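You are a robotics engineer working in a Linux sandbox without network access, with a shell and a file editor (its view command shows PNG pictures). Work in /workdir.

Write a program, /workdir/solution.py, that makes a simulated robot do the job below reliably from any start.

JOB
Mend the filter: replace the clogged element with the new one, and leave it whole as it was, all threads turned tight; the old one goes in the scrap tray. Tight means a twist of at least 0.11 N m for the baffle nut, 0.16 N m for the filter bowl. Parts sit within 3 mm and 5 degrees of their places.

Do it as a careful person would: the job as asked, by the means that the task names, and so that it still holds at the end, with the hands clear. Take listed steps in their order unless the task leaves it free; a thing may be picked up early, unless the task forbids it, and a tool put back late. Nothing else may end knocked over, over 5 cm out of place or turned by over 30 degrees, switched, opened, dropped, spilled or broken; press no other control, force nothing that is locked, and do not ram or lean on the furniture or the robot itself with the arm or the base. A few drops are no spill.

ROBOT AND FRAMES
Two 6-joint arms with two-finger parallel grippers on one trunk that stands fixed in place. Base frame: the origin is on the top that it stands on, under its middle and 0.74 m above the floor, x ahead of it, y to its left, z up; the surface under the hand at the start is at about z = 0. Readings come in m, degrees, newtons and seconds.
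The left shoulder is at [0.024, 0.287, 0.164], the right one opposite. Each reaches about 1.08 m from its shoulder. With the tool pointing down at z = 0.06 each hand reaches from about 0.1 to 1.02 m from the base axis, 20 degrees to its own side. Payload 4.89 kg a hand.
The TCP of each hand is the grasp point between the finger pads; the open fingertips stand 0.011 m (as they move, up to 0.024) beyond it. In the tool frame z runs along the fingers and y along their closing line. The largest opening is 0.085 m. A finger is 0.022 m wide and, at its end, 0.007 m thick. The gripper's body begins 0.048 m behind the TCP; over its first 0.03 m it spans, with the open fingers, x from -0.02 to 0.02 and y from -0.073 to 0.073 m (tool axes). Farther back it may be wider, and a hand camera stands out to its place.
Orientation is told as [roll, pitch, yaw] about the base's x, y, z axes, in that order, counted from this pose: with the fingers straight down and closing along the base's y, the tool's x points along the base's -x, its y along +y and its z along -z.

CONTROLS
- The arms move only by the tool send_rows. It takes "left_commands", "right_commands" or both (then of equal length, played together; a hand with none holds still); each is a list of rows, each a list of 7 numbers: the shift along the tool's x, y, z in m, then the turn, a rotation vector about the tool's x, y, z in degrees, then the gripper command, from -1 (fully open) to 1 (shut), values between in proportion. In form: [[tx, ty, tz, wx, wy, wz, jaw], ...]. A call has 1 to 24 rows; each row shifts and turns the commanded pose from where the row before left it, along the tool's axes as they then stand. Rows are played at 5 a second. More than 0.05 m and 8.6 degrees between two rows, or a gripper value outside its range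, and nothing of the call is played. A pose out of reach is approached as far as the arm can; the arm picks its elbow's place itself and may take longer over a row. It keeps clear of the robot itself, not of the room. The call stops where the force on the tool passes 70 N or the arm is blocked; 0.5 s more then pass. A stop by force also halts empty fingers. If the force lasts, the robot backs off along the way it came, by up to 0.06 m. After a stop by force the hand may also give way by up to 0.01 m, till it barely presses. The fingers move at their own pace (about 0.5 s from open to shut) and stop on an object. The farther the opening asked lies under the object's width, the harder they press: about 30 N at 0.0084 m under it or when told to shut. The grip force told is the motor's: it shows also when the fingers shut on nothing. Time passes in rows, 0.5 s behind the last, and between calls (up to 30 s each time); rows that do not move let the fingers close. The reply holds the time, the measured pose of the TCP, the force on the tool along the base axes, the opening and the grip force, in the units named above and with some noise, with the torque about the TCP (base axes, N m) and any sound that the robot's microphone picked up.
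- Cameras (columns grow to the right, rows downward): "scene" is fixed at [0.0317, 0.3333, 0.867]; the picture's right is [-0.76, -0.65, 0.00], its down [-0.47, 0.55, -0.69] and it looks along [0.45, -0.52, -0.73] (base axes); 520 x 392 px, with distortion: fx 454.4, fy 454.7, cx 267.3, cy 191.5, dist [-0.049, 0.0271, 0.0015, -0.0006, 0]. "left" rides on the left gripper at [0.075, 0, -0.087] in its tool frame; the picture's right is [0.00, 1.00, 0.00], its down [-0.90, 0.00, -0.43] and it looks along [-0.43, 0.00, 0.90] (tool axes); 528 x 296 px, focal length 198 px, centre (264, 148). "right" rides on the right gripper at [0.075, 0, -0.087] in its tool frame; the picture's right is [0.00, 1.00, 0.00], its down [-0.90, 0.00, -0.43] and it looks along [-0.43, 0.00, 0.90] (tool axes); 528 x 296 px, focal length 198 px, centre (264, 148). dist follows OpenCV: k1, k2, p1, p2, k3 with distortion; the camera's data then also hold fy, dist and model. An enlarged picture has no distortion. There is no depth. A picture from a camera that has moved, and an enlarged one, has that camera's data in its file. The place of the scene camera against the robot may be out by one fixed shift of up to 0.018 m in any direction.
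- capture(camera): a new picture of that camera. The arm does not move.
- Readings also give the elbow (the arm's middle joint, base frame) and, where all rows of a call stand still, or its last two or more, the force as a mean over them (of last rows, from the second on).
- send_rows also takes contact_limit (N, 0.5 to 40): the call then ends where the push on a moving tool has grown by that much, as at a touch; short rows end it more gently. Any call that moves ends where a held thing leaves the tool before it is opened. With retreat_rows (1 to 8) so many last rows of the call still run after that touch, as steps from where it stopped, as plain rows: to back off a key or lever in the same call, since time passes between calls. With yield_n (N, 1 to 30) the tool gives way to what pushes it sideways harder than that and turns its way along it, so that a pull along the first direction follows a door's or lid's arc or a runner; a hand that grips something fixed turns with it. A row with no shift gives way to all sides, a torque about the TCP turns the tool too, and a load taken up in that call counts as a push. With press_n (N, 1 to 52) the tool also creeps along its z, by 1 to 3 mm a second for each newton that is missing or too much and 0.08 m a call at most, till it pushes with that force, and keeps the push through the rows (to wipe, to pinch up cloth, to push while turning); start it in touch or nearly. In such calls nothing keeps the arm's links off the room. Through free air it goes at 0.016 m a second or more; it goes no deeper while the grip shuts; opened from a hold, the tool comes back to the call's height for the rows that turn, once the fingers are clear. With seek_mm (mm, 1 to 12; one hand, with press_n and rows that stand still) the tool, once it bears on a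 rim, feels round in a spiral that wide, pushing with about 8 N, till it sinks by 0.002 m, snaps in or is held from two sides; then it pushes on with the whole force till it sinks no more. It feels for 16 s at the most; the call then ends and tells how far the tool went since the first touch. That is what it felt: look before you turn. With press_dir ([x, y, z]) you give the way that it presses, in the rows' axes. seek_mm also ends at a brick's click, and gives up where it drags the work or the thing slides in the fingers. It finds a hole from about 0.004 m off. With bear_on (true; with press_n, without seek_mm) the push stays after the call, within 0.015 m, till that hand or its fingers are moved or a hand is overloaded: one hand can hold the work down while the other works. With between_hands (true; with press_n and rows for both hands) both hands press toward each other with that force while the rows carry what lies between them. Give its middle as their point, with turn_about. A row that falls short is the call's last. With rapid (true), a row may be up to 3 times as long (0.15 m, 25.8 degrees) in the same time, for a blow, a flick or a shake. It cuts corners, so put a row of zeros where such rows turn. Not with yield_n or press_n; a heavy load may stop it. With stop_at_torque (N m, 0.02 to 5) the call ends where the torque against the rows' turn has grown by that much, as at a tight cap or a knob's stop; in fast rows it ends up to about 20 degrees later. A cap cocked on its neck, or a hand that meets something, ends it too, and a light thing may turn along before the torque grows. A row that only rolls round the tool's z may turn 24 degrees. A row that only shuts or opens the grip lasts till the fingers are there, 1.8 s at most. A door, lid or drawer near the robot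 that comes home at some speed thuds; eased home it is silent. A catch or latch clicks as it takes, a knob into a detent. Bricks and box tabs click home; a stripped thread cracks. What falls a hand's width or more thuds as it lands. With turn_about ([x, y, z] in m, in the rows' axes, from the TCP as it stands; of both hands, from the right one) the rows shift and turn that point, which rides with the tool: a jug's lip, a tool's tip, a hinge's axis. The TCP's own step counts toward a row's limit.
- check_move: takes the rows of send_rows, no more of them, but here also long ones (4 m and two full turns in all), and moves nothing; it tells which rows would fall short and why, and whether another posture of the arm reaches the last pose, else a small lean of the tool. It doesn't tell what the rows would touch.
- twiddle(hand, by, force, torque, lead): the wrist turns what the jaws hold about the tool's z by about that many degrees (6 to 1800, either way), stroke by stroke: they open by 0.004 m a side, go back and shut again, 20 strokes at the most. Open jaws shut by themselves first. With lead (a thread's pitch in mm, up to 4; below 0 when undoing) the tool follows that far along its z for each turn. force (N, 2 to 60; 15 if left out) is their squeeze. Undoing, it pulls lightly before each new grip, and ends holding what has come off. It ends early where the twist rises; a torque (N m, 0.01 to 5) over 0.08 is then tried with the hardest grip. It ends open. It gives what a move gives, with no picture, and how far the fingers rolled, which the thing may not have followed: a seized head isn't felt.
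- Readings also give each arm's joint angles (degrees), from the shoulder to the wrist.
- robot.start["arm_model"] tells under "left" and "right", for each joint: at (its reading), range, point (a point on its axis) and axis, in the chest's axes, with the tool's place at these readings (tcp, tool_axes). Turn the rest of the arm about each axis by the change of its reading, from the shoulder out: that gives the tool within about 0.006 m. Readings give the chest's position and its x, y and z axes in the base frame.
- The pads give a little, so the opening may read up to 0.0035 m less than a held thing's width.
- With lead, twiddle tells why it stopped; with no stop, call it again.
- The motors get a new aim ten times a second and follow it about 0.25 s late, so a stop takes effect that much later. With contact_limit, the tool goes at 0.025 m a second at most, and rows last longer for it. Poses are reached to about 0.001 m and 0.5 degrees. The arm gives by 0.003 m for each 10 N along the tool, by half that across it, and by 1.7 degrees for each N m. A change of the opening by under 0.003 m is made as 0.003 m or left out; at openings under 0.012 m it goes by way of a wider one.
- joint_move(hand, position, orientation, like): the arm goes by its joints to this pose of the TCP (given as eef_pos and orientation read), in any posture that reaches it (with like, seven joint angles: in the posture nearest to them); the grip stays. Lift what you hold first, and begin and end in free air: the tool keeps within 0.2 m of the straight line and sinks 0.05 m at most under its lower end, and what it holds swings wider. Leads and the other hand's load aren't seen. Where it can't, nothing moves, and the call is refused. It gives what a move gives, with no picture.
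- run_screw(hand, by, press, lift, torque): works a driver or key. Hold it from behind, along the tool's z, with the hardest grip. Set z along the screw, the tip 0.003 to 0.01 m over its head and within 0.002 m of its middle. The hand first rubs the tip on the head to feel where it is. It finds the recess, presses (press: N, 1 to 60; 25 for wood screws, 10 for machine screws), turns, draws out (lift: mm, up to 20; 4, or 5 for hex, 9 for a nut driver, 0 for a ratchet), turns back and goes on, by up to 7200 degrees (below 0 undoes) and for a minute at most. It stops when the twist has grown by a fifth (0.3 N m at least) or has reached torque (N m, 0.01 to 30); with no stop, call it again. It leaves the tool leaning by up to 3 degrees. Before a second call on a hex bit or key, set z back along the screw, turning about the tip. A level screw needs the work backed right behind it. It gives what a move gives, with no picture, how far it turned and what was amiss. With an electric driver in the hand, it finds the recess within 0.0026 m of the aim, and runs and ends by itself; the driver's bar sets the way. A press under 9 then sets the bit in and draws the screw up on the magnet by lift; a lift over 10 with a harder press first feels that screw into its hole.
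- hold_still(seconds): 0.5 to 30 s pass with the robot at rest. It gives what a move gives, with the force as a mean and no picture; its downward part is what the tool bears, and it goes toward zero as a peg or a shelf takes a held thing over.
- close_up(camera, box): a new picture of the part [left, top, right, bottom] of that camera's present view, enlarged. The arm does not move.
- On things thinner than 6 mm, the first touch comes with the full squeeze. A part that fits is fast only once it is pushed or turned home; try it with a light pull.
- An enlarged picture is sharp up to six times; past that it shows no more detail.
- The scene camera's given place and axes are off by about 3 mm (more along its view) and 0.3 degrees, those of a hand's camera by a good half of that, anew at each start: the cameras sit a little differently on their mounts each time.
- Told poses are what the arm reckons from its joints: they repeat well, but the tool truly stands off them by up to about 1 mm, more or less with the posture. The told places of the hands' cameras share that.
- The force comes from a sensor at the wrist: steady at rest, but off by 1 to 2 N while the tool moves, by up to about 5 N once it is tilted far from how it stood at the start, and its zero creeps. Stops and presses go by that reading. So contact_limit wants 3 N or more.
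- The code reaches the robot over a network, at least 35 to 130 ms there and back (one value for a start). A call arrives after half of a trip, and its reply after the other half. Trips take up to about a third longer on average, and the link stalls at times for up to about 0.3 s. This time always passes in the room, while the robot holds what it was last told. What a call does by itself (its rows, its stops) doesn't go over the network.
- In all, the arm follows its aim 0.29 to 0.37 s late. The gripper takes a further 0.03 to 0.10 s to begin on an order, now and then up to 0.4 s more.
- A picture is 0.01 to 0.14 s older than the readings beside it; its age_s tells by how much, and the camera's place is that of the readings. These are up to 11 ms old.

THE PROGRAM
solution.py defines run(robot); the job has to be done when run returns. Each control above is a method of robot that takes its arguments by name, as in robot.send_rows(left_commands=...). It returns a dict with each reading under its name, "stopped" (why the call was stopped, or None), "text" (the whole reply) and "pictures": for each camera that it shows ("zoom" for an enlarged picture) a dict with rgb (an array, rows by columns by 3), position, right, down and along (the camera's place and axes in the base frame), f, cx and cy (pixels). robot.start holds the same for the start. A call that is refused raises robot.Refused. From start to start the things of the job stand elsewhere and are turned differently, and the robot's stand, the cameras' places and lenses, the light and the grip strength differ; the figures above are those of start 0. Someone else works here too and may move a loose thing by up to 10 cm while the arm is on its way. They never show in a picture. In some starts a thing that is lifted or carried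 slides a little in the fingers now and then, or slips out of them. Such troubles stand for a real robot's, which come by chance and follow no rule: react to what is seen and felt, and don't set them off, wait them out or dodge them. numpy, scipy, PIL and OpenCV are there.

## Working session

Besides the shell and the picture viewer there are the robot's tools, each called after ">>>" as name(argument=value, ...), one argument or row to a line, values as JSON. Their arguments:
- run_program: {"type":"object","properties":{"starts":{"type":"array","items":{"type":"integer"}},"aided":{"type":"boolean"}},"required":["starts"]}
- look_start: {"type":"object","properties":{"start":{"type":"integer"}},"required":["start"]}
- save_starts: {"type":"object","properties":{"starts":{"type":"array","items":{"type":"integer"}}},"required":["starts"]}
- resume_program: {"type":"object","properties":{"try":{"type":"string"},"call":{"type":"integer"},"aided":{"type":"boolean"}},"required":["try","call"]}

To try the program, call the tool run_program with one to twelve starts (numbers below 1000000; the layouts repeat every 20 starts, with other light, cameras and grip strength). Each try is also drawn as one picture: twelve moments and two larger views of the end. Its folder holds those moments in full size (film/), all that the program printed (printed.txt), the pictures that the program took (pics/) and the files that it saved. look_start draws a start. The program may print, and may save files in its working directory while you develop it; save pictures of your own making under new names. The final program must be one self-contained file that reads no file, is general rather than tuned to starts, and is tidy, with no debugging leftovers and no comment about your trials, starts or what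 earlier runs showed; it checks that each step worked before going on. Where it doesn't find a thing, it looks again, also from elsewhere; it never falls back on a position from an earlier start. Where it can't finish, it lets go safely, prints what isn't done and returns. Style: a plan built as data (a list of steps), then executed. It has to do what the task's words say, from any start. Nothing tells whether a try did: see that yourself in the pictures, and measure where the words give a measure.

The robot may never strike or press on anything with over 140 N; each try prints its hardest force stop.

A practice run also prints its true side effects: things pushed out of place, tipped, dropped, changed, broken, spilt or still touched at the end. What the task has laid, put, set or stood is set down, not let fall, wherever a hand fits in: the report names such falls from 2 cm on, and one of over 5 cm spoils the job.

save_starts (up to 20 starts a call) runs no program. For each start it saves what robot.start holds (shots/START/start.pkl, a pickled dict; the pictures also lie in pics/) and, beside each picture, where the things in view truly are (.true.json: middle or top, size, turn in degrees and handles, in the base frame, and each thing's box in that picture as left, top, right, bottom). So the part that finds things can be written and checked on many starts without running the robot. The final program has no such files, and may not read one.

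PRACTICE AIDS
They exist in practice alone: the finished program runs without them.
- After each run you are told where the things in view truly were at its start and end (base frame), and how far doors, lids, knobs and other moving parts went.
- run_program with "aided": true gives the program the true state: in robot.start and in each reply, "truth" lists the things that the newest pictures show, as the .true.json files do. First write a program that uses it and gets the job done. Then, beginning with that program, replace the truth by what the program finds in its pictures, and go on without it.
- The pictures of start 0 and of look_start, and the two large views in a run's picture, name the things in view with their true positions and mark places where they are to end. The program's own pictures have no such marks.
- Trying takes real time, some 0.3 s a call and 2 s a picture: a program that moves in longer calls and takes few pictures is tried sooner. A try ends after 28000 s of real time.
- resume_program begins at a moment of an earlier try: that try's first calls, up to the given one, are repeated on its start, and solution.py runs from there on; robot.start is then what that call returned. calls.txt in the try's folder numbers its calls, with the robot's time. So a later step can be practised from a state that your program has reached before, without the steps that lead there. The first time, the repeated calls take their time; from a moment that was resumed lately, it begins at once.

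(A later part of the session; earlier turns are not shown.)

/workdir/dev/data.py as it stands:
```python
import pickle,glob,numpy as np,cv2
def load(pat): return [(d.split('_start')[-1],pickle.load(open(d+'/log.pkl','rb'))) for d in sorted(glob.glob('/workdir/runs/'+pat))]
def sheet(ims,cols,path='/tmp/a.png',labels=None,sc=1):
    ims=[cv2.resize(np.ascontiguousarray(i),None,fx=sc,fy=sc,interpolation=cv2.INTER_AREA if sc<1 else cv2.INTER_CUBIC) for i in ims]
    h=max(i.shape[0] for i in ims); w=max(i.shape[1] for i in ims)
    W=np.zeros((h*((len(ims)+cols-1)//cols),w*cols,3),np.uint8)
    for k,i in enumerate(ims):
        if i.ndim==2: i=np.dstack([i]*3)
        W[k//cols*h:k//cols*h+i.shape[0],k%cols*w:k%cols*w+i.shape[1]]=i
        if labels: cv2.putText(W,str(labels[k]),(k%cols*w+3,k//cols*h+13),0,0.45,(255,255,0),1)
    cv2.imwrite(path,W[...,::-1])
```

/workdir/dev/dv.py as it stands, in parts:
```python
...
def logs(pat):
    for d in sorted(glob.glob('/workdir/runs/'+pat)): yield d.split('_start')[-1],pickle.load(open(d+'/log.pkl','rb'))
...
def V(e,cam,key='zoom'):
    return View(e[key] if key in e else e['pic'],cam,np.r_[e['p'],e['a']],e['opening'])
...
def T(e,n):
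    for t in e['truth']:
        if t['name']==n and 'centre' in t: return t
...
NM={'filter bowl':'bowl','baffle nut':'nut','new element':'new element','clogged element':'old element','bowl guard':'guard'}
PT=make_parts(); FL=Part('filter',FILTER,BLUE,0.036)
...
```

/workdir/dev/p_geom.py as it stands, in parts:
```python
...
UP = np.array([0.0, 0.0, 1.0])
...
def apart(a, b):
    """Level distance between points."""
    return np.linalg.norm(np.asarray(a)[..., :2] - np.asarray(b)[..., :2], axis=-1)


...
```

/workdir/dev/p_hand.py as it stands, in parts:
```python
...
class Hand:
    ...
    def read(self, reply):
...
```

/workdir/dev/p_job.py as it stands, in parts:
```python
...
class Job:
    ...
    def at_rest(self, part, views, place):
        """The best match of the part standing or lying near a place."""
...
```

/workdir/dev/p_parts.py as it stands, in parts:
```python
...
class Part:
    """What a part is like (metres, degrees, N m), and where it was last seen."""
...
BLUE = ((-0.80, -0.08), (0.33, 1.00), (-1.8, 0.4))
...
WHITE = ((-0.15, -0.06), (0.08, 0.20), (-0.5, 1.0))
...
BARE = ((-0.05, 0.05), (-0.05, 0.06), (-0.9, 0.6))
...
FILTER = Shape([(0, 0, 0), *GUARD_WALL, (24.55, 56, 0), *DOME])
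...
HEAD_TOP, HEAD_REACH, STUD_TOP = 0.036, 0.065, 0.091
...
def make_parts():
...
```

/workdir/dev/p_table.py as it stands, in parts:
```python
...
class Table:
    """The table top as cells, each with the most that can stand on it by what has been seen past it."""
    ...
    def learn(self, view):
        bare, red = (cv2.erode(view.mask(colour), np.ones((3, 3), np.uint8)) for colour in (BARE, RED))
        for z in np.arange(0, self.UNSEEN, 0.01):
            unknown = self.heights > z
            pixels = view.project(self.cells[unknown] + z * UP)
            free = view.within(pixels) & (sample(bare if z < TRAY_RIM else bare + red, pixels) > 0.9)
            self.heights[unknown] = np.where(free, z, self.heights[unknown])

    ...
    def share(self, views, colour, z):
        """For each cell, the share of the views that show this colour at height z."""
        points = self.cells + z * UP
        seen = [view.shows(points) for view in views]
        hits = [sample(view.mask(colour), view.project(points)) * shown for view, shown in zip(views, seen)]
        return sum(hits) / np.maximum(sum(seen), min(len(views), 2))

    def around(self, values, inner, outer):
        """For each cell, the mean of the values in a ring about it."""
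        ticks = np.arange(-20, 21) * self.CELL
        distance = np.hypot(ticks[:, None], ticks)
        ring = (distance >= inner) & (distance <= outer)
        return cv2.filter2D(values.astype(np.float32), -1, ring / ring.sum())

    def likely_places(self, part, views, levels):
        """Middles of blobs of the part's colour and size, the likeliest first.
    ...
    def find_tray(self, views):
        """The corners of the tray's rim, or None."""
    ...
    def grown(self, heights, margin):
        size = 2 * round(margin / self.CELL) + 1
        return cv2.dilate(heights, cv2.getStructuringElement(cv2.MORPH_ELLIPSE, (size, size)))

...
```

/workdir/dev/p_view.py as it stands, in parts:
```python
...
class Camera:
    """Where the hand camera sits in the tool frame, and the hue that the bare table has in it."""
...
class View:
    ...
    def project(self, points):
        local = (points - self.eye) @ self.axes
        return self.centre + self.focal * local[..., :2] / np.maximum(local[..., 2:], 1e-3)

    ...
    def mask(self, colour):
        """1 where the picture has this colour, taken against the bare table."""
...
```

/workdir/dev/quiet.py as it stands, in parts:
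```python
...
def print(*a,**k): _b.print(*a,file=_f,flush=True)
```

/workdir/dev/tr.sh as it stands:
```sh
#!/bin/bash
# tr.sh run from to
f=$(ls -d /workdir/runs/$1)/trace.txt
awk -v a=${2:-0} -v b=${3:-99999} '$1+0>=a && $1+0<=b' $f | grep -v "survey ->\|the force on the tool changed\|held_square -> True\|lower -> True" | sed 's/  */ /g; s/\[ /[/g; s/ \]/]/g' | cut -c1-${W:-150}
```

```bash
cd /workdir/dev && cat >> dv.py <<'E'
def CAM(e):
    c=Camera(e['cam'][0],e['cam'][1]); c.table_hue=e['cam'][2]; return c
def surveys(log):
    """groups of survey entries"""
    out=[];cur=[]
    for e in log:
        if e['tag']=='survey' and (not cur or e['t']-cur[-1]['t']<15 and len(cur)<7): cur.append(e)
        else:
            if cur: out.append(cur)
            cur=[e] if e['tag']=='survey' else []
    return out+([cur] if cur else [])
def lastcam(log): return CAM(log[-1])
def TT(es,n):
    for e in es:
        if T(e,n): return T(e,n)
E
cat > t1.py <<'E'
from dv import *
ims=[];lab=[]
for s,log in logs('025_start6[0258]'):
    g=surveys(log)[0]; cam=lastcam(log); vs=[V(e,cam) for e in g]
    tb=Table(); [tb.learn(v) for v in vs]
    t=TT(g,'new element'); c=np.array(t['centre'])
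    P=tb.likely_places(PT['new element'],vs,np.arange(0.015,0.14,0.015))
    print(s,c,[tuple(p.round(3)) for p in P[:7]], 'rank',np.nonzero(apart(P,c)<0.02)[0], len(P))
    for k in (1,2,6):
        v=vs[k]; im=v.rgb.astype(np.uint8).copy(); m=v.mask(WHITE)>0; im[m]=(im[m]*0.5+[0,127,0]).astype(np.uint8)
        u=v.project(c).astype(int); cv2.circle(im,tuple(map(int,u)),16,(255,0,0),1); ims.append(im); lab.append(s)
sheet(ims,3,labels=lab,sc=0.85)
E
python t1.py
```

```text
60 [ 0.287 -0.059  0.018] [(0.495, -0.35, 0.12), (0.0, -0.16, 0.135), (0.0, -0.15, 0.135), (0.0, -0.155, 0.135), (0.0, -0.14, 0.135), (0.0, -0.135, 0.135), (0.0, -0.13, 0.135)] rank [43] 68
62 [ 0.337 -0.08   0.018] [(0.0, -0.16, 0.135), (0.0, -0.155, 0.135), (0.0, -0.15, 0.135), (0.0, -0.145, 0.135), (0.0, -0.14, 0.135), (0.0, -0.135, 0.135), (0.0, -0.13, 0.135)] rank [52] 72
65 [ 0.31  -0.116  0.018] [(0.51, -0.285, 0.09), (0.0, -0.16, 0.135), (0.0, -0.15, 0.135), (0.0, -0.155, 0.135), (0.0, -0.14, 0.135), (0.0, -0.135, 0.135), (0.0, -0.13, 0.135)] rank [63] 88
68 [0.322 0.015 0.018] [(0.455, -0.29, 0.135), (0.0, -0.165, 0.135), (0.0, 0.165, 0.135), (0.0, 0.105, 0.135), (0.62, 0.33, 0.135), (0.375, -0.495, 0.135), (0.46, -0.46, 0.12)] rank [8] 34
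```

View /tmp/a.png

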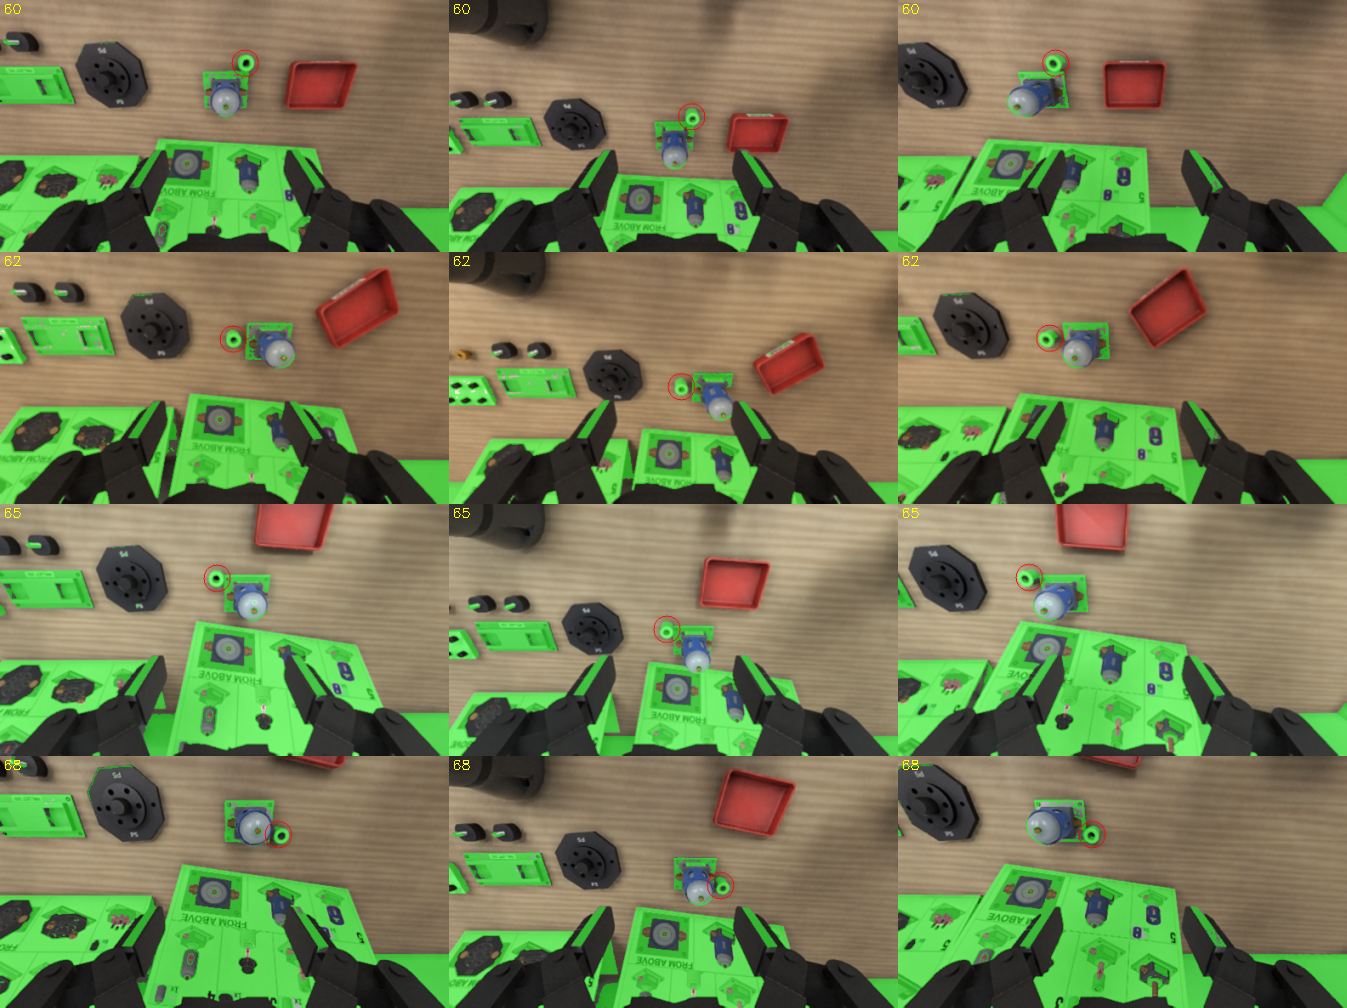

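```bash
cd /workdir/dev && for s in 60 61 62 63 64 65 66 67 68 69; do echo == $s; ./tr.sh 025_start$s | grep -i "RAISES\|SOUND\|STOP\|False\|noreach\|snap_home\|yaw_as" | grep -v "pick_up RAISES\|new element\|carry_out RAISES" | head -9| cut -c1-130; done
```

```text
== 60
 193.9 SOUND heard: pop
 374.3 STOP send_rows stopped in row 5 (right hand): the held thing left the tool; the commanded pose is now the [0.2255, 0.0002, 
 374.3 SOUND heard: thud
 374.3 approach RAISES Astray 
 374.3 park RAISES Astray 
 744.5 confirm RAISES Astray 
 842.3 yaw_as_it_was -> 0.000 
 882.5 yaw_as_it_was -> 0.000 
1096.1 yaw_as_it_was -> 0.000 
== 61
 189.5 SOUND heard: pop
 633.9 noreach# 1 right hand would fall short: row 7, 8, 9 (row 7: the arm would meet the robot's body; short by 0.0 m and 9.0 deg
 633.9 noreach# 11 right hand would fall short: row 10, 11, 12, 13 (row 10: joint 6 at its end (1 is at the shoulder); short by 0.
 644.8 confirm RAISES Astray 
 719.4 noreach# 21 right hand would fall short: row 7, 8 (row 7: the arm would meet the robot's body; short by 0.031 m and 0.0 deg
 728.9 confirm RAISES Astray 
 934.4 noreach# 31 right hand would fall short: row 6, 7, 8, 9 (row 6: joint 3 at its end (1 is at the shoulder); short by 0.078 m
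 934.4 noreach# 41 right hand would fall short: row 3, 4, 5, 6, 7, 8 (row 3: joint 6 at its end (1 is at the shoulder); short by 0
 934.4 noreach# 51 right hand would fall short: row 3, 4 (row 3: joint 3 at its end (1 is at the shoulder); short by 0.067 m and 0
== 62
 260.0 noreach# 1 right hand would fall short: row 2, 3 (row 2: joint 6 at its end (1 is at the shoulder); short by 0.002 m and 17
 317.9 SOUND heard: pop
 788.5 confirm RAISES Astray 
 996.8 confirm RAISES Astray 
== 63
 119.7 SOUND heard: pop
 573.2 noreach# 1 right hand would fall short: row 3 (row 3: the arm would meet the other arm; short by 0.0 m and 5.0 degrees; ano
 582.2 confirm RAISES Astray 
 646.0 confirm RAISES Astray 
 730.4 confirm RAISES Astray 
 807.1 noreach# 11 right hand would fall short: row 7 (row 7: the arm would meet the robot's body; short by 0.053 m and 0.0 degree
 816.4 confirm RAISES Astray 
 966.8 confirm RAISES Astray 
1033.1 confirm RAISES Astray 
== 64
 110.4 SOUND heard: pop
 598.7 noreach# 1 right hand would fall short: row 7 (row 7: the arm would meet the robot's body; short by 0.017 m and 0.0 degrees
 606.9 confirm RAISES Astray 
 813.8 held_square -> False 
 850.1 yaw_as_it_was -> 0.000 
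 900.3 yaw_as_it_was -> 0.000 
1097.6 yaw_as_it_was -> 0.000 
1239.8 yaw_as_it_was -> 0.091 
1275.3 SOUND heard: snap
== 65
 125.2 SOUND heard: pop
 549.4 confirm RAISES Astray 
 713.4 noreach# 1 right hand would fall short: row 2, 3 (row 2: joint 6 at its end (1 is at the shoulder); short by 0.002 m and 18
 758.6 confirm RAISES Astray 
 970.0 confirm RAISES Astray 
1190.1 confirm RAISES Astray 
1417.5 confirm RAISES Astray 
1634.3 confirm RAISES Astray 
1805.5 noreach# 11 right hand would fall short: row 2, 3 (row 2: joint 6 at its end (1 is at the shoulder); short by 0.002 m and 1
== 66
 130.5 SOUND heard: pop
 140.5 STOP send_rows stopped in row 6 (right hand): the held thing left the tool; the commanded pose is now the [0.2854, -0.0606,
 140.5 approach RAISES Astray 
 140.5 park RAISES Astray 
 650.9 confirm RAISES Astray 
 715.2 confirm RAISES Astray 
 807.2 confirm RAISES Astray 
 896.5 confirm RAISES Astray 
 985.4 confirm RAISES Astray 
== 67
 110.9 SOUND heard: pop
 527.1 noreach# 1 right hand would fall short: row 4, 5, 6 (row 4: joint 3 at its end (1 is at the shoulder); short by 0.001 m and
 527.1 noreach# 11 right hand would fall short: row 5, 6, 7, 8, 9, 10 (row 5: joint 3 at its end (1 is at the shoulder); short by 
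 527.1 noreach# 21 right hand would fall short: row 8, 9, 10 (row 8: joint 3 at its end (1 is at the shoulder); short by 0.055 m a
 535.3 confirm RAISES Astray 
 536.3 noreach# 31 right hand would fall short: row 1, 2, 3, 4 (row 1: joint 3 at its end (1 is at the shoulder); short by 0.083 m
 536.3 survey RAISES Trouble the table can't be looked over
 536.3 find RAISES Trouble the table can't be looked over
 539.2 STOP send_rows short [0.6237, 0.2482, 0.2166] [0.3, -0.5, -0.2]
== 68
 96.4 SOUND heard: pop
 548.9 noreach# 1 right hand would fall short: row 3 (row 3: the arm would meet the robot's body; short by 0.0 m and 4.0 degrees; 
 557.5 confirm RAISES Astray 
 704.0 noreach# 11 right hand would fall short: row 6, 7, 8 (row 6: joint 6 at its end (1 is at the shoulder); short by 0.002 m an
== 69
 264.0 noreach# 1 right hand would fall short: row 2, 3 (row 2: joint 6 at its end (1 is at the shoulder); short by 0.002 m and 17
 316.2 SOUND heard: pop
 761.7 confirm RAISES Astray 
 972.0 confirm RAISES Astray 
```

```bash
cd /workdir/dev && ./tr.sh 025_start60 360 480; ./tr.sh 025_start60 740 850 | head -30;  echo; ./tr.sh 025_start66 128 260 | head -30; echo; ./tr.sh 025_start64 790 850; for s in 60 61 64 66; do ./tr.sh 025_start$s | tail -7 | grep -v slide_on; done
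```

```text
 364.7 park
 365.9 measure_load -> True [-0.1 0.1 9.3] [0. -0. -1.] err [-0. 0.6 0.4] tilt 0/0 q 0.60
 374.3 STOP send_rows stopped in row 5 (right hand): the held thing left the tool; the commanded pose is now the [0.2255, 0.0002, 0.1047] [0.6, -0.3, 
 374.3 SOUND heard: thud
 374.3 approach RAISES Astray 
 374.3 park RAISES Astray 
 374.3 find bowl
 413.6 search bowl <7>
 437.4 inspect -> ([0.2258 0.001 0.0448] [0. -0. 1.] 0.706) err [-0.2 1. -0.2] tilt 0/0
 437.4 search -> [0.2258 0.001 0.0448] err [-0.2 1. -0.2] tilt 0/0 q 0.16
 437.4 carry_out take_off set_aside nut
 437.4 pick_up nut
 444.2 approach -> [0.3481 -0.0999 0.1095 0. 0. 0.] 
 450.3 unscrew nut
 743.4 approach -> [0.3268 -0.0762 0.0295 0. 15. 0.099] 
 744.5 confirm RAISES Astray 
 744.5 pick_up RAISES Astray 
 744.5 find new element
 783.0 search new element <7>
 801.1 anyhow -> ([0.2908 -0.0582 0.0189] [-0.2643 0.0272 0.9641] 0.280) err [3.8 0.8 0.9] tilt 15/0
 801.1 inspect -> ([0.2864 -0.0578 0.0181] [0. 0. 1.] 0.566) err [-0.6 1.2 0.1] tilt 0/0
 811.4 anyhow -> ([0.49 -0.33 0.135] [0. 0. 1.] 0.000) err [203. -271. 117.] tilt 0/0
 811.4 inspect -> ([0.49 -0.33 0.018] [0. 0. 1.] 0.000) err [203. -271. 0.] tilt 0/0
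 816.0 anyhow -> ([0.5 -0.35 0.12] [0. 0. 1.] 0.000) err [213. -291. 102.] tilt 0/0
 816.0 inspect -> ([0.5 -0.35 0.018] [0. 0. 1.] 0.000) err [213. -291. 0.] tilt 0/0
 816.0 search -> [0.2864 -0.0578 0.0181] err [-0.6 1.2 0.1] tilt 0/0 q 0.00
 816.0 pick_up new element
 822.8 approach -> [0.2864 -0.0578 0.0401 0. 0. -15.] 
 823.9 confirm -> [0.2868 -0.0586 0.0181] err [-0.2 0.4 0.1] tilt 0/0 q 0.75
 829.4 confirm -> [0.2867 -0.0585 0.0181] err [-0.3 0.5 0.1] tilt 0/0 q 0.71
 842.3 measure_load -> True [0.2 0.1 24.5] [0. -0. -1.] err [-0.1 0.7 -0.1] tilt 0/0 q 0.69
 842.3 yaw_as_it_was -> 0.000 

 130.5 SOUND heard: pop
 130.5 park
 131.6 measure_load -> True [1. -0. 18.9] [-0. 0. -1.] err [0.3 0.8 -0.1] tilt 0/0 q 0.63
 140.5 STOP send_rows stopped in row 6 (right hand): the held thing left the tool; the commanded pose is now the [0.2854, -0.0606, 0.0841] [-0.1, 0.0,
 140.5 approach RAISES Astray 
 140.5 park RAISES Astray 
 140.5 find guard
 179.9 search guard <7>
 197.9 anyhow -> ([0.2839 -0.0582 0.0281] [0.0044 -0.0059 1.] 0.604) err [-0.1 1.8 -0.9] tilt 0/0
 197.9 inspect -> ([0.2839 -0.0582 0.0282] [0. -0. 1.] 0.572) err [-0.1 1.8 -0.8] tilt 0/0
 207.9 anyhow -> ([0.1414 0.3221 0.0546] [-0.4887 0.8178 0.3037] 0.248) err [-142.6 382.1 25.6] tilt 72/0
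 207.9 inspect -> ([0.1414 0.3221 0.0546] [-0.4887 0.8178 0.3037] 0.248) err [-142.6 382.1 25.6] tilt 72/0
 216.3 anyhow -> ([0.1868 0.4128 0.01] [-0.6884 0.0714 0.7218] 0.034) err [-97.2 472.8 -19.] tilt 44/0
 216.3 inspect -> ([0.1897 0.405 0.0286] [-0.296 0.9546 -0.0329] 0.027) err [-94.3 465. -0.4] tilt 92/0
 216.3 search -> [0.2839 -0.0582 0.0282] err [-0.1 1.8 -0.8] tilt 0/0 q 0.03
 216.3 carry_out take_off set_aside bowl
 216.3 pick_up bowl
 225.6 approach -> [0.3483 0.0509 0.09 0. 0. 0.] 
 236.9 unscrew bowl

 791.2 inspect -> ([0.3562 -0.1223 0.019] [-0. -0. 1.] 0.583) err [-0.8 -0.3 1.] tilt 0/0
 791.2 search -> [0.3562 -0.1223 0.019] err [-0.8 -0.3 1.] tilt 0/0 q 0.19
 791.2 pick_up new element
 798.3 approach -> [0.3533 -0.1206 0.0406 0. -15. -30.] 
 799.4 confirm -> [0.3552 -0.1215 0.019] err [-1.8 0.5 1.] tilt 0/0 q 0.61
 805.4 confirm -> [0.3557 -0.1218 0.019] err [-1.3 0.2 1.] tilt 0/0 q 0.67
 813.8 measure_load -> True [3.2 0. 23.4] [-0.26 0. -0.97] err [-0.9 0.2 0.5] tilt 0/0 q 0.44
 813.8 held_square -> False 
 813.8 park
 815.1 measure_load -> True [2.9 -0. 23.9] [-0.26 0. -0.97] err [-0.5 -0. 0.2] tilt 0/0 q 0.63
 820.6 approach -> [0.2933 -0.157 0.0418 0. -15.1873 -60.] 
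 827.3 confirm -> [0.2932 -0.16 0.018] err [-0.8 0. -0.] tilt 0/0 q 0.83
 827.3 pick_up new element
 833.7 approach -> [0.2932 -0.16 0.04 0. 0. -60.] 
 834.8 confirm -> [0.2932 -0.1599 0.018] err [-0.8 0.1 -0.] tilt 0/0 q 0.81
 837.9 confirm -> [0.2933 -0.16 0.018] err [-0.7 0. -0.] tilt 0/0 q 0.80
1297.9 measure_load -> True [-0.2 0.1 19.6] [0.01 -0. -1.] err [-0.2 0.3 -0.5] tilt 0/0 q 0.88
1317.7 SOUND heard: snap
1321.2 snap_home -> tight True
1322.3 confirm -> [0.348 -0.0998 0.065] err [0. 0.2 0.] tilt 0/0 q 0.68
1325.6 END cpu 58 pics 100
2379.8 measure_load -> True [0.3 -0. 19.2] [0. -0. -1.] err [-0.1 0.2 -0.5] tilt 0/0 q 0.68
2403.0 SOUND heard: snap
2406.1 snap_home -> tight True
2407.2 confirm -> [0.3478 -0.0997 0.065] err [-0.2 0.3 -0.] tilt 0/0 q 0.68
2410.2 END cpu 300 pics 359
1247.7 measure_load -> True [0.1 0. 19.2] [-0. -0. -1.] err [-0.3 0.2 -0.3] tilt 0/0 q 0.77
1275.3 SOUND heard: snap
1278.6 snap_home -> tight True
1279.6 confirm -> [0.2974 -0.0502 0.065] err [-0.6 -0.2 0.] tilt 0/0 q 0.65
1282.7 END cpu 51 pics 99
1606.0 measure_load -> True [-0.7 0. 19.3] [0. -0. -1.] err [0.2 0.8 -0.2] tilt 0/0 q 0.69
1626.8 SOUND heard: snap
1630.3 snap_home -> tight True
1631.5 confirm -> [0.3483 0.0508 0.0649] err [0.3 0.8 -0.1] tilt 0/0 q 0.59
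1634.6 END cpu 143 pics 166
```

```bash
cd /workdir/dev && cat > cases.py <<'E'
from dv import *
class RB:  # fake robot
    pass
exec(open('p_hand.py').read()); exec(open('p_job.py').read())
def mkjob(cam,F):
    j=Job.__new__(Job); j.table,j.parts=Table(),make_parts(); j.filter=Part('filter',FILTER,BLUE,HEAD_TOP); j.filter.middle=F; j.tray=None; j.held=None; j.load=None
    j.hand=RB(); j.hand.camera=cam; return j
def axis_of(t):
    return UP if t['tilt']<5 else None
def cases(pat,most=3):
    for s,log in logs(pat):
        cam=lastcam(log); j=mkjob(cam,log[-1]['F'])
        G=surveys(log); seen=set()
        for g in G:
            vs=[V(e,cam) for e in g]
            names=[n for n in NM if TT(g,n) and apart(TT(g,n)['centre'],j.filter.middle)>0.01]
            key=tuple((n,tuple(np.round(TT(g,n)['centre'],2)),round(g[0]['a'][2]/45)) for n in names)
            if key in seen or len(seen)>=most: continue
            seen.add(key)
            for v in vs: j.table.learn(v)
            if j.tray is None: j.tray=j.table.find_tray(vs)
            for n in names: yield s,round(g[0]['t']),j,vs,j.parts[NM[n]],TT(g,n)
E
cat > t2.py <<'E'
from cases import *
def places(self,part,views,levels):
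    radius=part.shape.radius; reach=np.hypot(part.shape.radius, part.shape.height / 2)
    ground=self.grown(self.heights,0.01)<0.2
    shares=[self.share(views,part.colour,z)**2*ground for z in levels]
    blobs=[self.around(share,0,radius+0.002) for share in shares]
    best=ndimage.gaussian_filter(np.max(blobs,axis=0),1)
    peaks=(best==ndimage.maximum_filter(best,int(2*radius/self.CELL)|1))&(best>0.05)
    P=self.cells[peaks]+np.array(levels)[np.argmax(blobs,axis=0)[peaks],None]*UP
    return P[np.argsort(-best[peaks])],np.sort(best[peaks])[::-1]
for s,t,j,vs,part,tr in cases(sys.argv[1],2):
    t0=time.time()
    P,B=places(j.table,part,vs,[part.shape.radius*0.9,part.shape.height*0.7]); c=np.array(tr['centre'])
    r=np.nonzero(apart(P,c)<0.024)[0]; t1=time.time()
    R=[j.at_rest(part,vs,p) for p in P[:10]]
    good=[x[2] for x in R if apart(x[0],c)<0.005]; bad=sorted([x for x in R if apart(x[0],c)>=0.005],key=lambda x:-x[2])
    print(s,t,part.name,'n',len(P),'rank',r[:1],'B',B[r[:1]].round(2),'good',round(max(good,default=-1),2),'bad',[(round(x[2],2),tuple(x[0][:2].round(2))) for x in bad[:1]],f'{t1-t0:.1f} {time.time()-t1:.1f}s',flush=True)
E
(python t2.py '025_start6[0-4]' > /tmp/o1 2>&1 & python t2.py '025_start6[5-9]' > /tmp/o2 2>&1; wait); cat /tmp/o1 /tmp/o2 | grep -v Warn | cut -c1-130
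```

```text
60 8 new element n 16 rank [4] B [0.66] good 0.67 bad [(0.68, (0.34, -0.49))] 0.2 8.5s
60 382 bowl n 2 rank [0] B [0.63] good 0.83 bad [(0.4, (0.35, -0.09))] 0.2 3.8s
60 382 new element n 19 rank [5] B [0.69] good 0.66 bad [(0.69, (0.34, -0.49))] 0.2 8.3s
60 382 guard n 2 rank [0] B [0.41] good 0.77 bad [(0.18, (0.2, 0.41))] 0.3 1.6s
61 8 new element n 26 rank [14] B [0.62] good -1 bad [(0.64, (0.34, -0.61))] 0.2 6.8s
61 654 bowl n 2 rank [0] B [0.59] good 0.77 bad [(0.39, (0.35, -0.09))] 0.3 3.9s
61 654 nut n 6 rank [1] B [0.4] good 0.64 bad [(0.62, (0.33, -0.32))] 0.3 6.6s
61 654 new element n 32 rank [17] B [0.63] good -1 bad [(0.62, (0.34, -0.61))] 0.3 5.9s
61 654 old element n 2 rank [0] B [0.62] good 0.56 bad [(0.13, (0.35, -0.06))] 0.3 2.5s
61 654 guard n 2 rank [0] B [0.43] good 0.71 bad [(0.24, (0.15, 0.43))] 0.3 1.6s
62 7 new element n 24 rank [6] B [0.65] good 0.64 bad [(0.7, (0.34, -0.51))] 0.3 9.2s
62 174 new element n 16 rank [1] B [0.64] good 0.64 bad [(0.55, (0.33, -0.39))] 0.2 8.7s
63 5 new element n 15 rank [7] B [0.64] good 0.65 bad [(0.59, (0.34, -0.35))] 0.3 8.8s
63 590 bowl n 10 rank [1] B [0.6] good 0.81 bad [(0.47, (0.6, 0.39))] 0.2 12.9s
63 590 nut n 11 rank [2] B [0.45] good 0.76 bad [(0.63, (0.58, -0.6))] 0.3 11.2s
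63 590 new element n 19 rank [7] B [0.62] good 0.64 bad [(0.57, (0.38, -0.57))] 0.3 8.3s
63 590 old element n 3 rank [0] B [0.64] good 0.63 bad [(0.26, (0.27, -0.55))] 0.2 2.6s
63 590 guard n 3 rank [0] B [0.44] good 0.75 bad [(0.29, (0.57, 0.32))] 0.3 2.4s
64 8 new element n 20 rank [4] B [0.58] good 0.66 bad [(0.67, (0.29, -0.55))] 0.3 8.0s
64 614 bowl n 3 rank [0] B [0.61] good 0.79 bad [(0.41, (0.29, -0.05))] 0.3 4.7s
64 614 nut n 6 rank [1] B [0.38] good 0.72 bad [(0.58, (0.28, -0.27))] 0.3 5.8s
64 614 new element n 24 rank [6] B [0.58] good 0.68 bad [(0.66, (0.29, -0.56))] 0.2 12.6s
64 614 old element n 1 rank [0] B [0.53] good 0.64 bad [] 0.3 1.6s
64 614 guard n 4 rank [0] B [0.46] good 0.76 bad [(0.32, (-0.01, 0.03))] 0.3 3.8s
65 8 new element n 18 rank [10] B [0.68] good -1 bad [(0.71, (0.34, -0.56))] 0.2 7.4s
65 557 bowl n 5 rank [0] B [0.6] good 0.84 bad [(0.49, (0.62, 0.32))] 0.3 6.1s
65 557 nut n 8 rank [3] B [0.42] good 0.73 bad [(0.6, (0.25, -0.55))] 0.2 8.5s
65 557 new element n 26 rank [10] B [0.67] good -1 bad [(0.72, (0.34, -0.56))] 0.2 7.0s
65 557 old element n 1 rank [0] B [0.48] good 0.59 bad [] 0.3 1.1s
65 557 guard n 4 rank [0] B [0.58] good 0.82 bad [(0.3, (0.55, 0.2))] 0.3 2.9s
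66 7 new element n 24 rank [13] B [0.63] good -1 bad [(0.6, (0.38, -0.61))] 0.3 8.2s
66 150 new element n 24 rank [13] B [0.64] good -1 bad [(0.65, (0.34, -0.45))] 0.2 6.7s
66 150 guard n 4 rank [0] B [0.49] good 0.71 bad [(0.27, (0.12, 0.37))] 0.3 3.1s
67 7 new element n 14 rank [3] B [0.57] good 0.66 bad [(0.67, (0.29, -0.44))] 0.2 9.0s
68 8 new element n 13 rank [3] B [0.53] good 0.7 bad [(0.62, (0.29, -0.44))] 0.2 8.8s
68 565 bowl n 2 rank [0] B [0.69] good 0.9 bad [(0.44, (0.29, -0.04))] 0.3 4.4s
68 565 nut n 5 rank [1] B [0.5] good 0.79 bad [(0.58, (0.28, -0.27))] 0.3 5.7s
68 565 new element n 18 rank [4] B [0.67] good 0.69 bad [(0.7, (0.29, -0.56))] 0.3 9.9s
68 565 old element n 1 rank [0] B [0.38] good 0.67 bad [] 0.3 0.8s
68 565 guard n 3 rank [0] B [0.43] good 0.79 bad [(0.34, (-0.01, 0.04))] 0.3 2.3s
69 7 new element n 17 rank [5] B [0.68] good 0.62 bad [(0.58, (0.34, -0.44))] 0.2 8.5s
69 178 new element n 12 rank [2] B [0.62] good 0.62 bad [(0.5, (0.35, -0.42))] 0.3 9.6s
```

```bash
cd /workdir/dev && cat > t2.py <<'E'
from cases import *
def places(self,part,views,levels):
    radius=part.shape.radius; reach=np.hypot(part.shape.radius, part.shape.height / 2)
    ground=self.grown(self.heights,0.01)<0.2
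    shares=[self.share(views,part.colour,z)**2*ground for z in levels]
    blobs=[self.around(share,0,radius+0.002) for share in shares]
    best=ndimage.gaussian_filter(np.max(blobs,axis=0),1)
    peaks=(best==ndimage.maximum_filter(best,int(2*radius/self.CELL)|1))&(best>0.05)
    P=self.cells[peaks]+np.array(levels)[np.argmax(blobs,axis=0)[peaks],None]*UP
    alone=1-self.around(self.share(views,part.colour,levels[0]),reach+0.003,reach+0.015)
    bare=self.around(self.share(views,BARE,0),reach+0.005,reach+0.025)
    new=self.around(self.heights<0.005,0,radius)
    return P,best[peaks],alone[peaks],bare[peaks],new[peaks]
for s,t,j,vs,part,tr in cases(sys.argv[1],2):
    if part.name not in('nut','new element'): continue
    P,B,A,Br,N=places(j.table,part,vs,[part.shape.radius*0.9,part.shape.height*0.7]); c=np.array(tr['centre'])
    S=B*A**2*Br; o=np.argsort(-S); ok=apart(P,c)<0.02
    f=lambda i: f'{S[i]:.2f} (B{B[i]:.2f} A{A[i]:.2f} b{Br[i]:.2f} n{N[i]:.1f})'
    g=[i for i in o if ok[i]][:1]; b=[i for i in o if not ok[i]][:2]
    print(s,t,part.name[:3],'GOOD',*map(f,g),'BAD',*[f(i)+str((P[i]-j.filter.middle)[:2].round(2)) for i in b],flush=True)
E
(python t2.py '025_start6[0-4]' > /tmp/o1 2>&1 & python t2.py '025_start6[5-9]' > /tmp/o2 2>&1; wait); cat /tmp/o1 /tmp/o2 | grep -v Warn | cut -c1-170
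```

```text
60 8 new GOOD 0.36 (B0.66 A0.86 b0.74 n0.0) BAD 0.10 (B0.98 A0.45 b0.51 n0.0)[0.17 0.22] 0.07 (B0.14 A0.95 b0.58 n0.2)[0.03 0.04]
60 382 new GOOD 0.20 (B0.69 A0.69 b0.60 n0.1) BAD 0.22 (B0.51 A0.85 b0.59 n0.0)[-0.03 -0.03] 0.18 (B0.35 A0.92 b0.60 n0.0)[0.03 0.04]
61 8 new GOOD 0.55 (B0.62 A0.98 b0.92 n0.0) BAD 0.29 (B0.59 A0.88 b0.65 n0.0)[-0.03  0.03] 0.22 (B0.57 A0.87 b0.51 n0.0)[-0.03 -0.03]
61 654 nut GOOD 0.39 (B0.40 A1.00 b0.99 n1.0) BAD 0.15 (B0.19 A0.96 b0.83 n0.2)[-0.1 -0.4] 0.09 (B0.22 A0.72 b0.76 n0.1)[-0.09 -0.5 ]
61 654 new GOOD 0.50 (B0.63 A0.98 b0.84 n0.0) BAD 0.26 (B0.64 A0.83 b0.60 n0.0)[-0.03  0.03] 0.19 (B0.61 A0.76 b0.53 n0.0)[-0.03 -0.03]
62 7 new GOOD 0.34 (B0.65 A0.88 b0.68 n0.0) BAD 0.20 (B0.58 A0.80 b0.53 n0.6)[ 0.18 -0.6 ] 0.16 (B0.74 A0.57 b0.67 n0.2)[ 0.03 -0.58]
62 174 new GOOD 0.35 (B0.64 A0.87 b0.72 n0.0) BAD 0.15 (B0.42 A0.90 b0.45 n0.2)[-0.04  0.  ] 0.04 (B1.00 A0.34 b0.39 n-0.0)[0.2 0.2]
63 5 new GOOD 0.43 (B0.64 A0.92 b0.78 n0.0) BAD 0.20 (B0.92 A0.75 b0.40 n0.0)[ 0.2  -0.65] 0.17 (B0.46 A0.84 b0.52 n0.3)[-0.04  0.02]
63 590 nut GOOD 0.45 (B0.45 A1.00 b1.00 n1.0) BAD 0.13 (B0.16 A0.99 b0.81 n0.3)[-0.1 -0.4] 0.11 (B0.15 A0.99 b0.73 n0.3)[-0.1  -0.48]
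63 590 new GOOD 0.44 (B0.62 A0.94 b0.80 n0.0) BAD 0.24 (B0.57 A0.84 b0.59 n0.0)[-0.03 -0.03] 0.20 (B0.93 A0.74 b0.40 n0.0)[ 0.2  -0.65]
64 8 new GOOD 0.37 (B0.58 A0.92 b0.74 n0.0) BAD 0.19 (B0.25 A1.00 b0.74 n0.0)[-0.1  -0.43] 0.17 (B0.34 A0.92 b0.59 n0.0)[-0.03  0.03]
64 614 nut GOOD 0.36 (B0.38 A1.00 b0.95 n1.0) BAD 0.11 (B0.28 A0.96 b0.43 n1.0)[-0.12 -0.  ] 0.09 (B0.14 A1.00 b0.64 n0.5)[-0.1 -0.4]
64 614 new GOOD 0.38 (B0.58 A0.91 b0.80 n0.0) BAD 0.23 (B0.48 A0.86 b0.63 n0.0)[-0.03  0.03] 0.21 (B0.45 A0.86 b0.62 n0.0)[-0.03 -0.04]
65 8 new GOOD 0.31 (B0.68 A0.81 b0.70 n0.0) BAD 0.25 (B0.54 A0.87 b0.61 n0.0)[-0.03  0.03] 0.17 (B0.18 A1.00 b0.92 n-0.0)[-0.1  -0.41]
65 557 nut GOOD 0.34 (B0.42 A0.99 b0.83 n1.0) BAD 0.31 (B0.49 A0.94 b0.71 n0.0)[-0.1  -0.48] 0.26 (B0.35 A0.94 b0.81 n0.2)[-0.1 -0.4]
65 557 new GOOD 0.31 (B0.67 A0.81 b0.71 n0.0) BAD 0.24 (B0.58 A0.81 b0.63 n0.0)[-0.03  0.03] 0.18 (B0.23 A0.99 b0.77 n0.0)[-0.1  -0.49]
66 7 new GOOD 0.61 (B0.63 A1.00 b0.98 n0.0) BAD 0.23 (B0.48 A0.87 b0.63 n0.0)[-0.03 -0.03] 0.16 (B0.93 A0.70 b0.35 n0.0)[ 0.2  -0.65]
66 150 new GOOD 0.62 (B0.64 A1.00 b0.97 n0.0) BAD 0.25 (B0.62 A0.86 b0.56 n0.0)[-0.03 -0.04] 0.17 (B0.94 A0.72 b0.35 n0.0)[ 0.2  -0.65]
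67 7 new GOOD 0.51 (B0.57 A0.97 b0.94 n0.0) BAD 0.21 (B0.42 A0.91 b0.59 n0.0)[-0.03 -0.03] 0.18 (B0.36 A0.90 b0.61 n0.0)[-0.03  0.03]
68 8 new GOOD 0.28 (B0.53 A0.92 b0.63 n0.0) BAD 0.13 (B0.25 A0.91 b0.60 n0.2)[-0.04 -0.03] 0.12 (B0.88 A0.50 b0.56 n0.0)[ 0.01 -0.38]
68 565 nut GOOD 0.48 (B0.50 A1.00 b0.97 n1.0) BAD 0.18 (B0.29 A0.98 b0.65 n0.1)[-0.1 -0.4] 0.13 (B0.32 A0.97 b0.41 n1.0)[-0.11 -0.04]
68 565 new GOOD 0.32 (B0.67 A0.87 b0.63 n0.0) BAD 0.21 (B0.41 A0.88 b0.63 n0.0)[-0.03  0.03] 0.16 (B0.33 A0.89 b0.61 n0.0)[-0.03 -0.04]
69 7 new GOOD 0.35 (B0.68 A0.84 b0.72 n0.0) BAD 0.20 (B0.22 A1.00 b0.90 n0.0)[-0.1  -0.41] 0.17 (B0.81 A0.59 b0.62 n0.2)[ 0.13 -0.08]
69 178 new GOOD 0.35 (B0.62 A0.86 b0.77 n0.0) BAD 0.16 (B0.81 A0.58 b0.59 n0.2)[ 0.13 -0.08] 0.14 (B0.43 A0.86 b0.44 n0.2)[-0.04 -0.  ]
```

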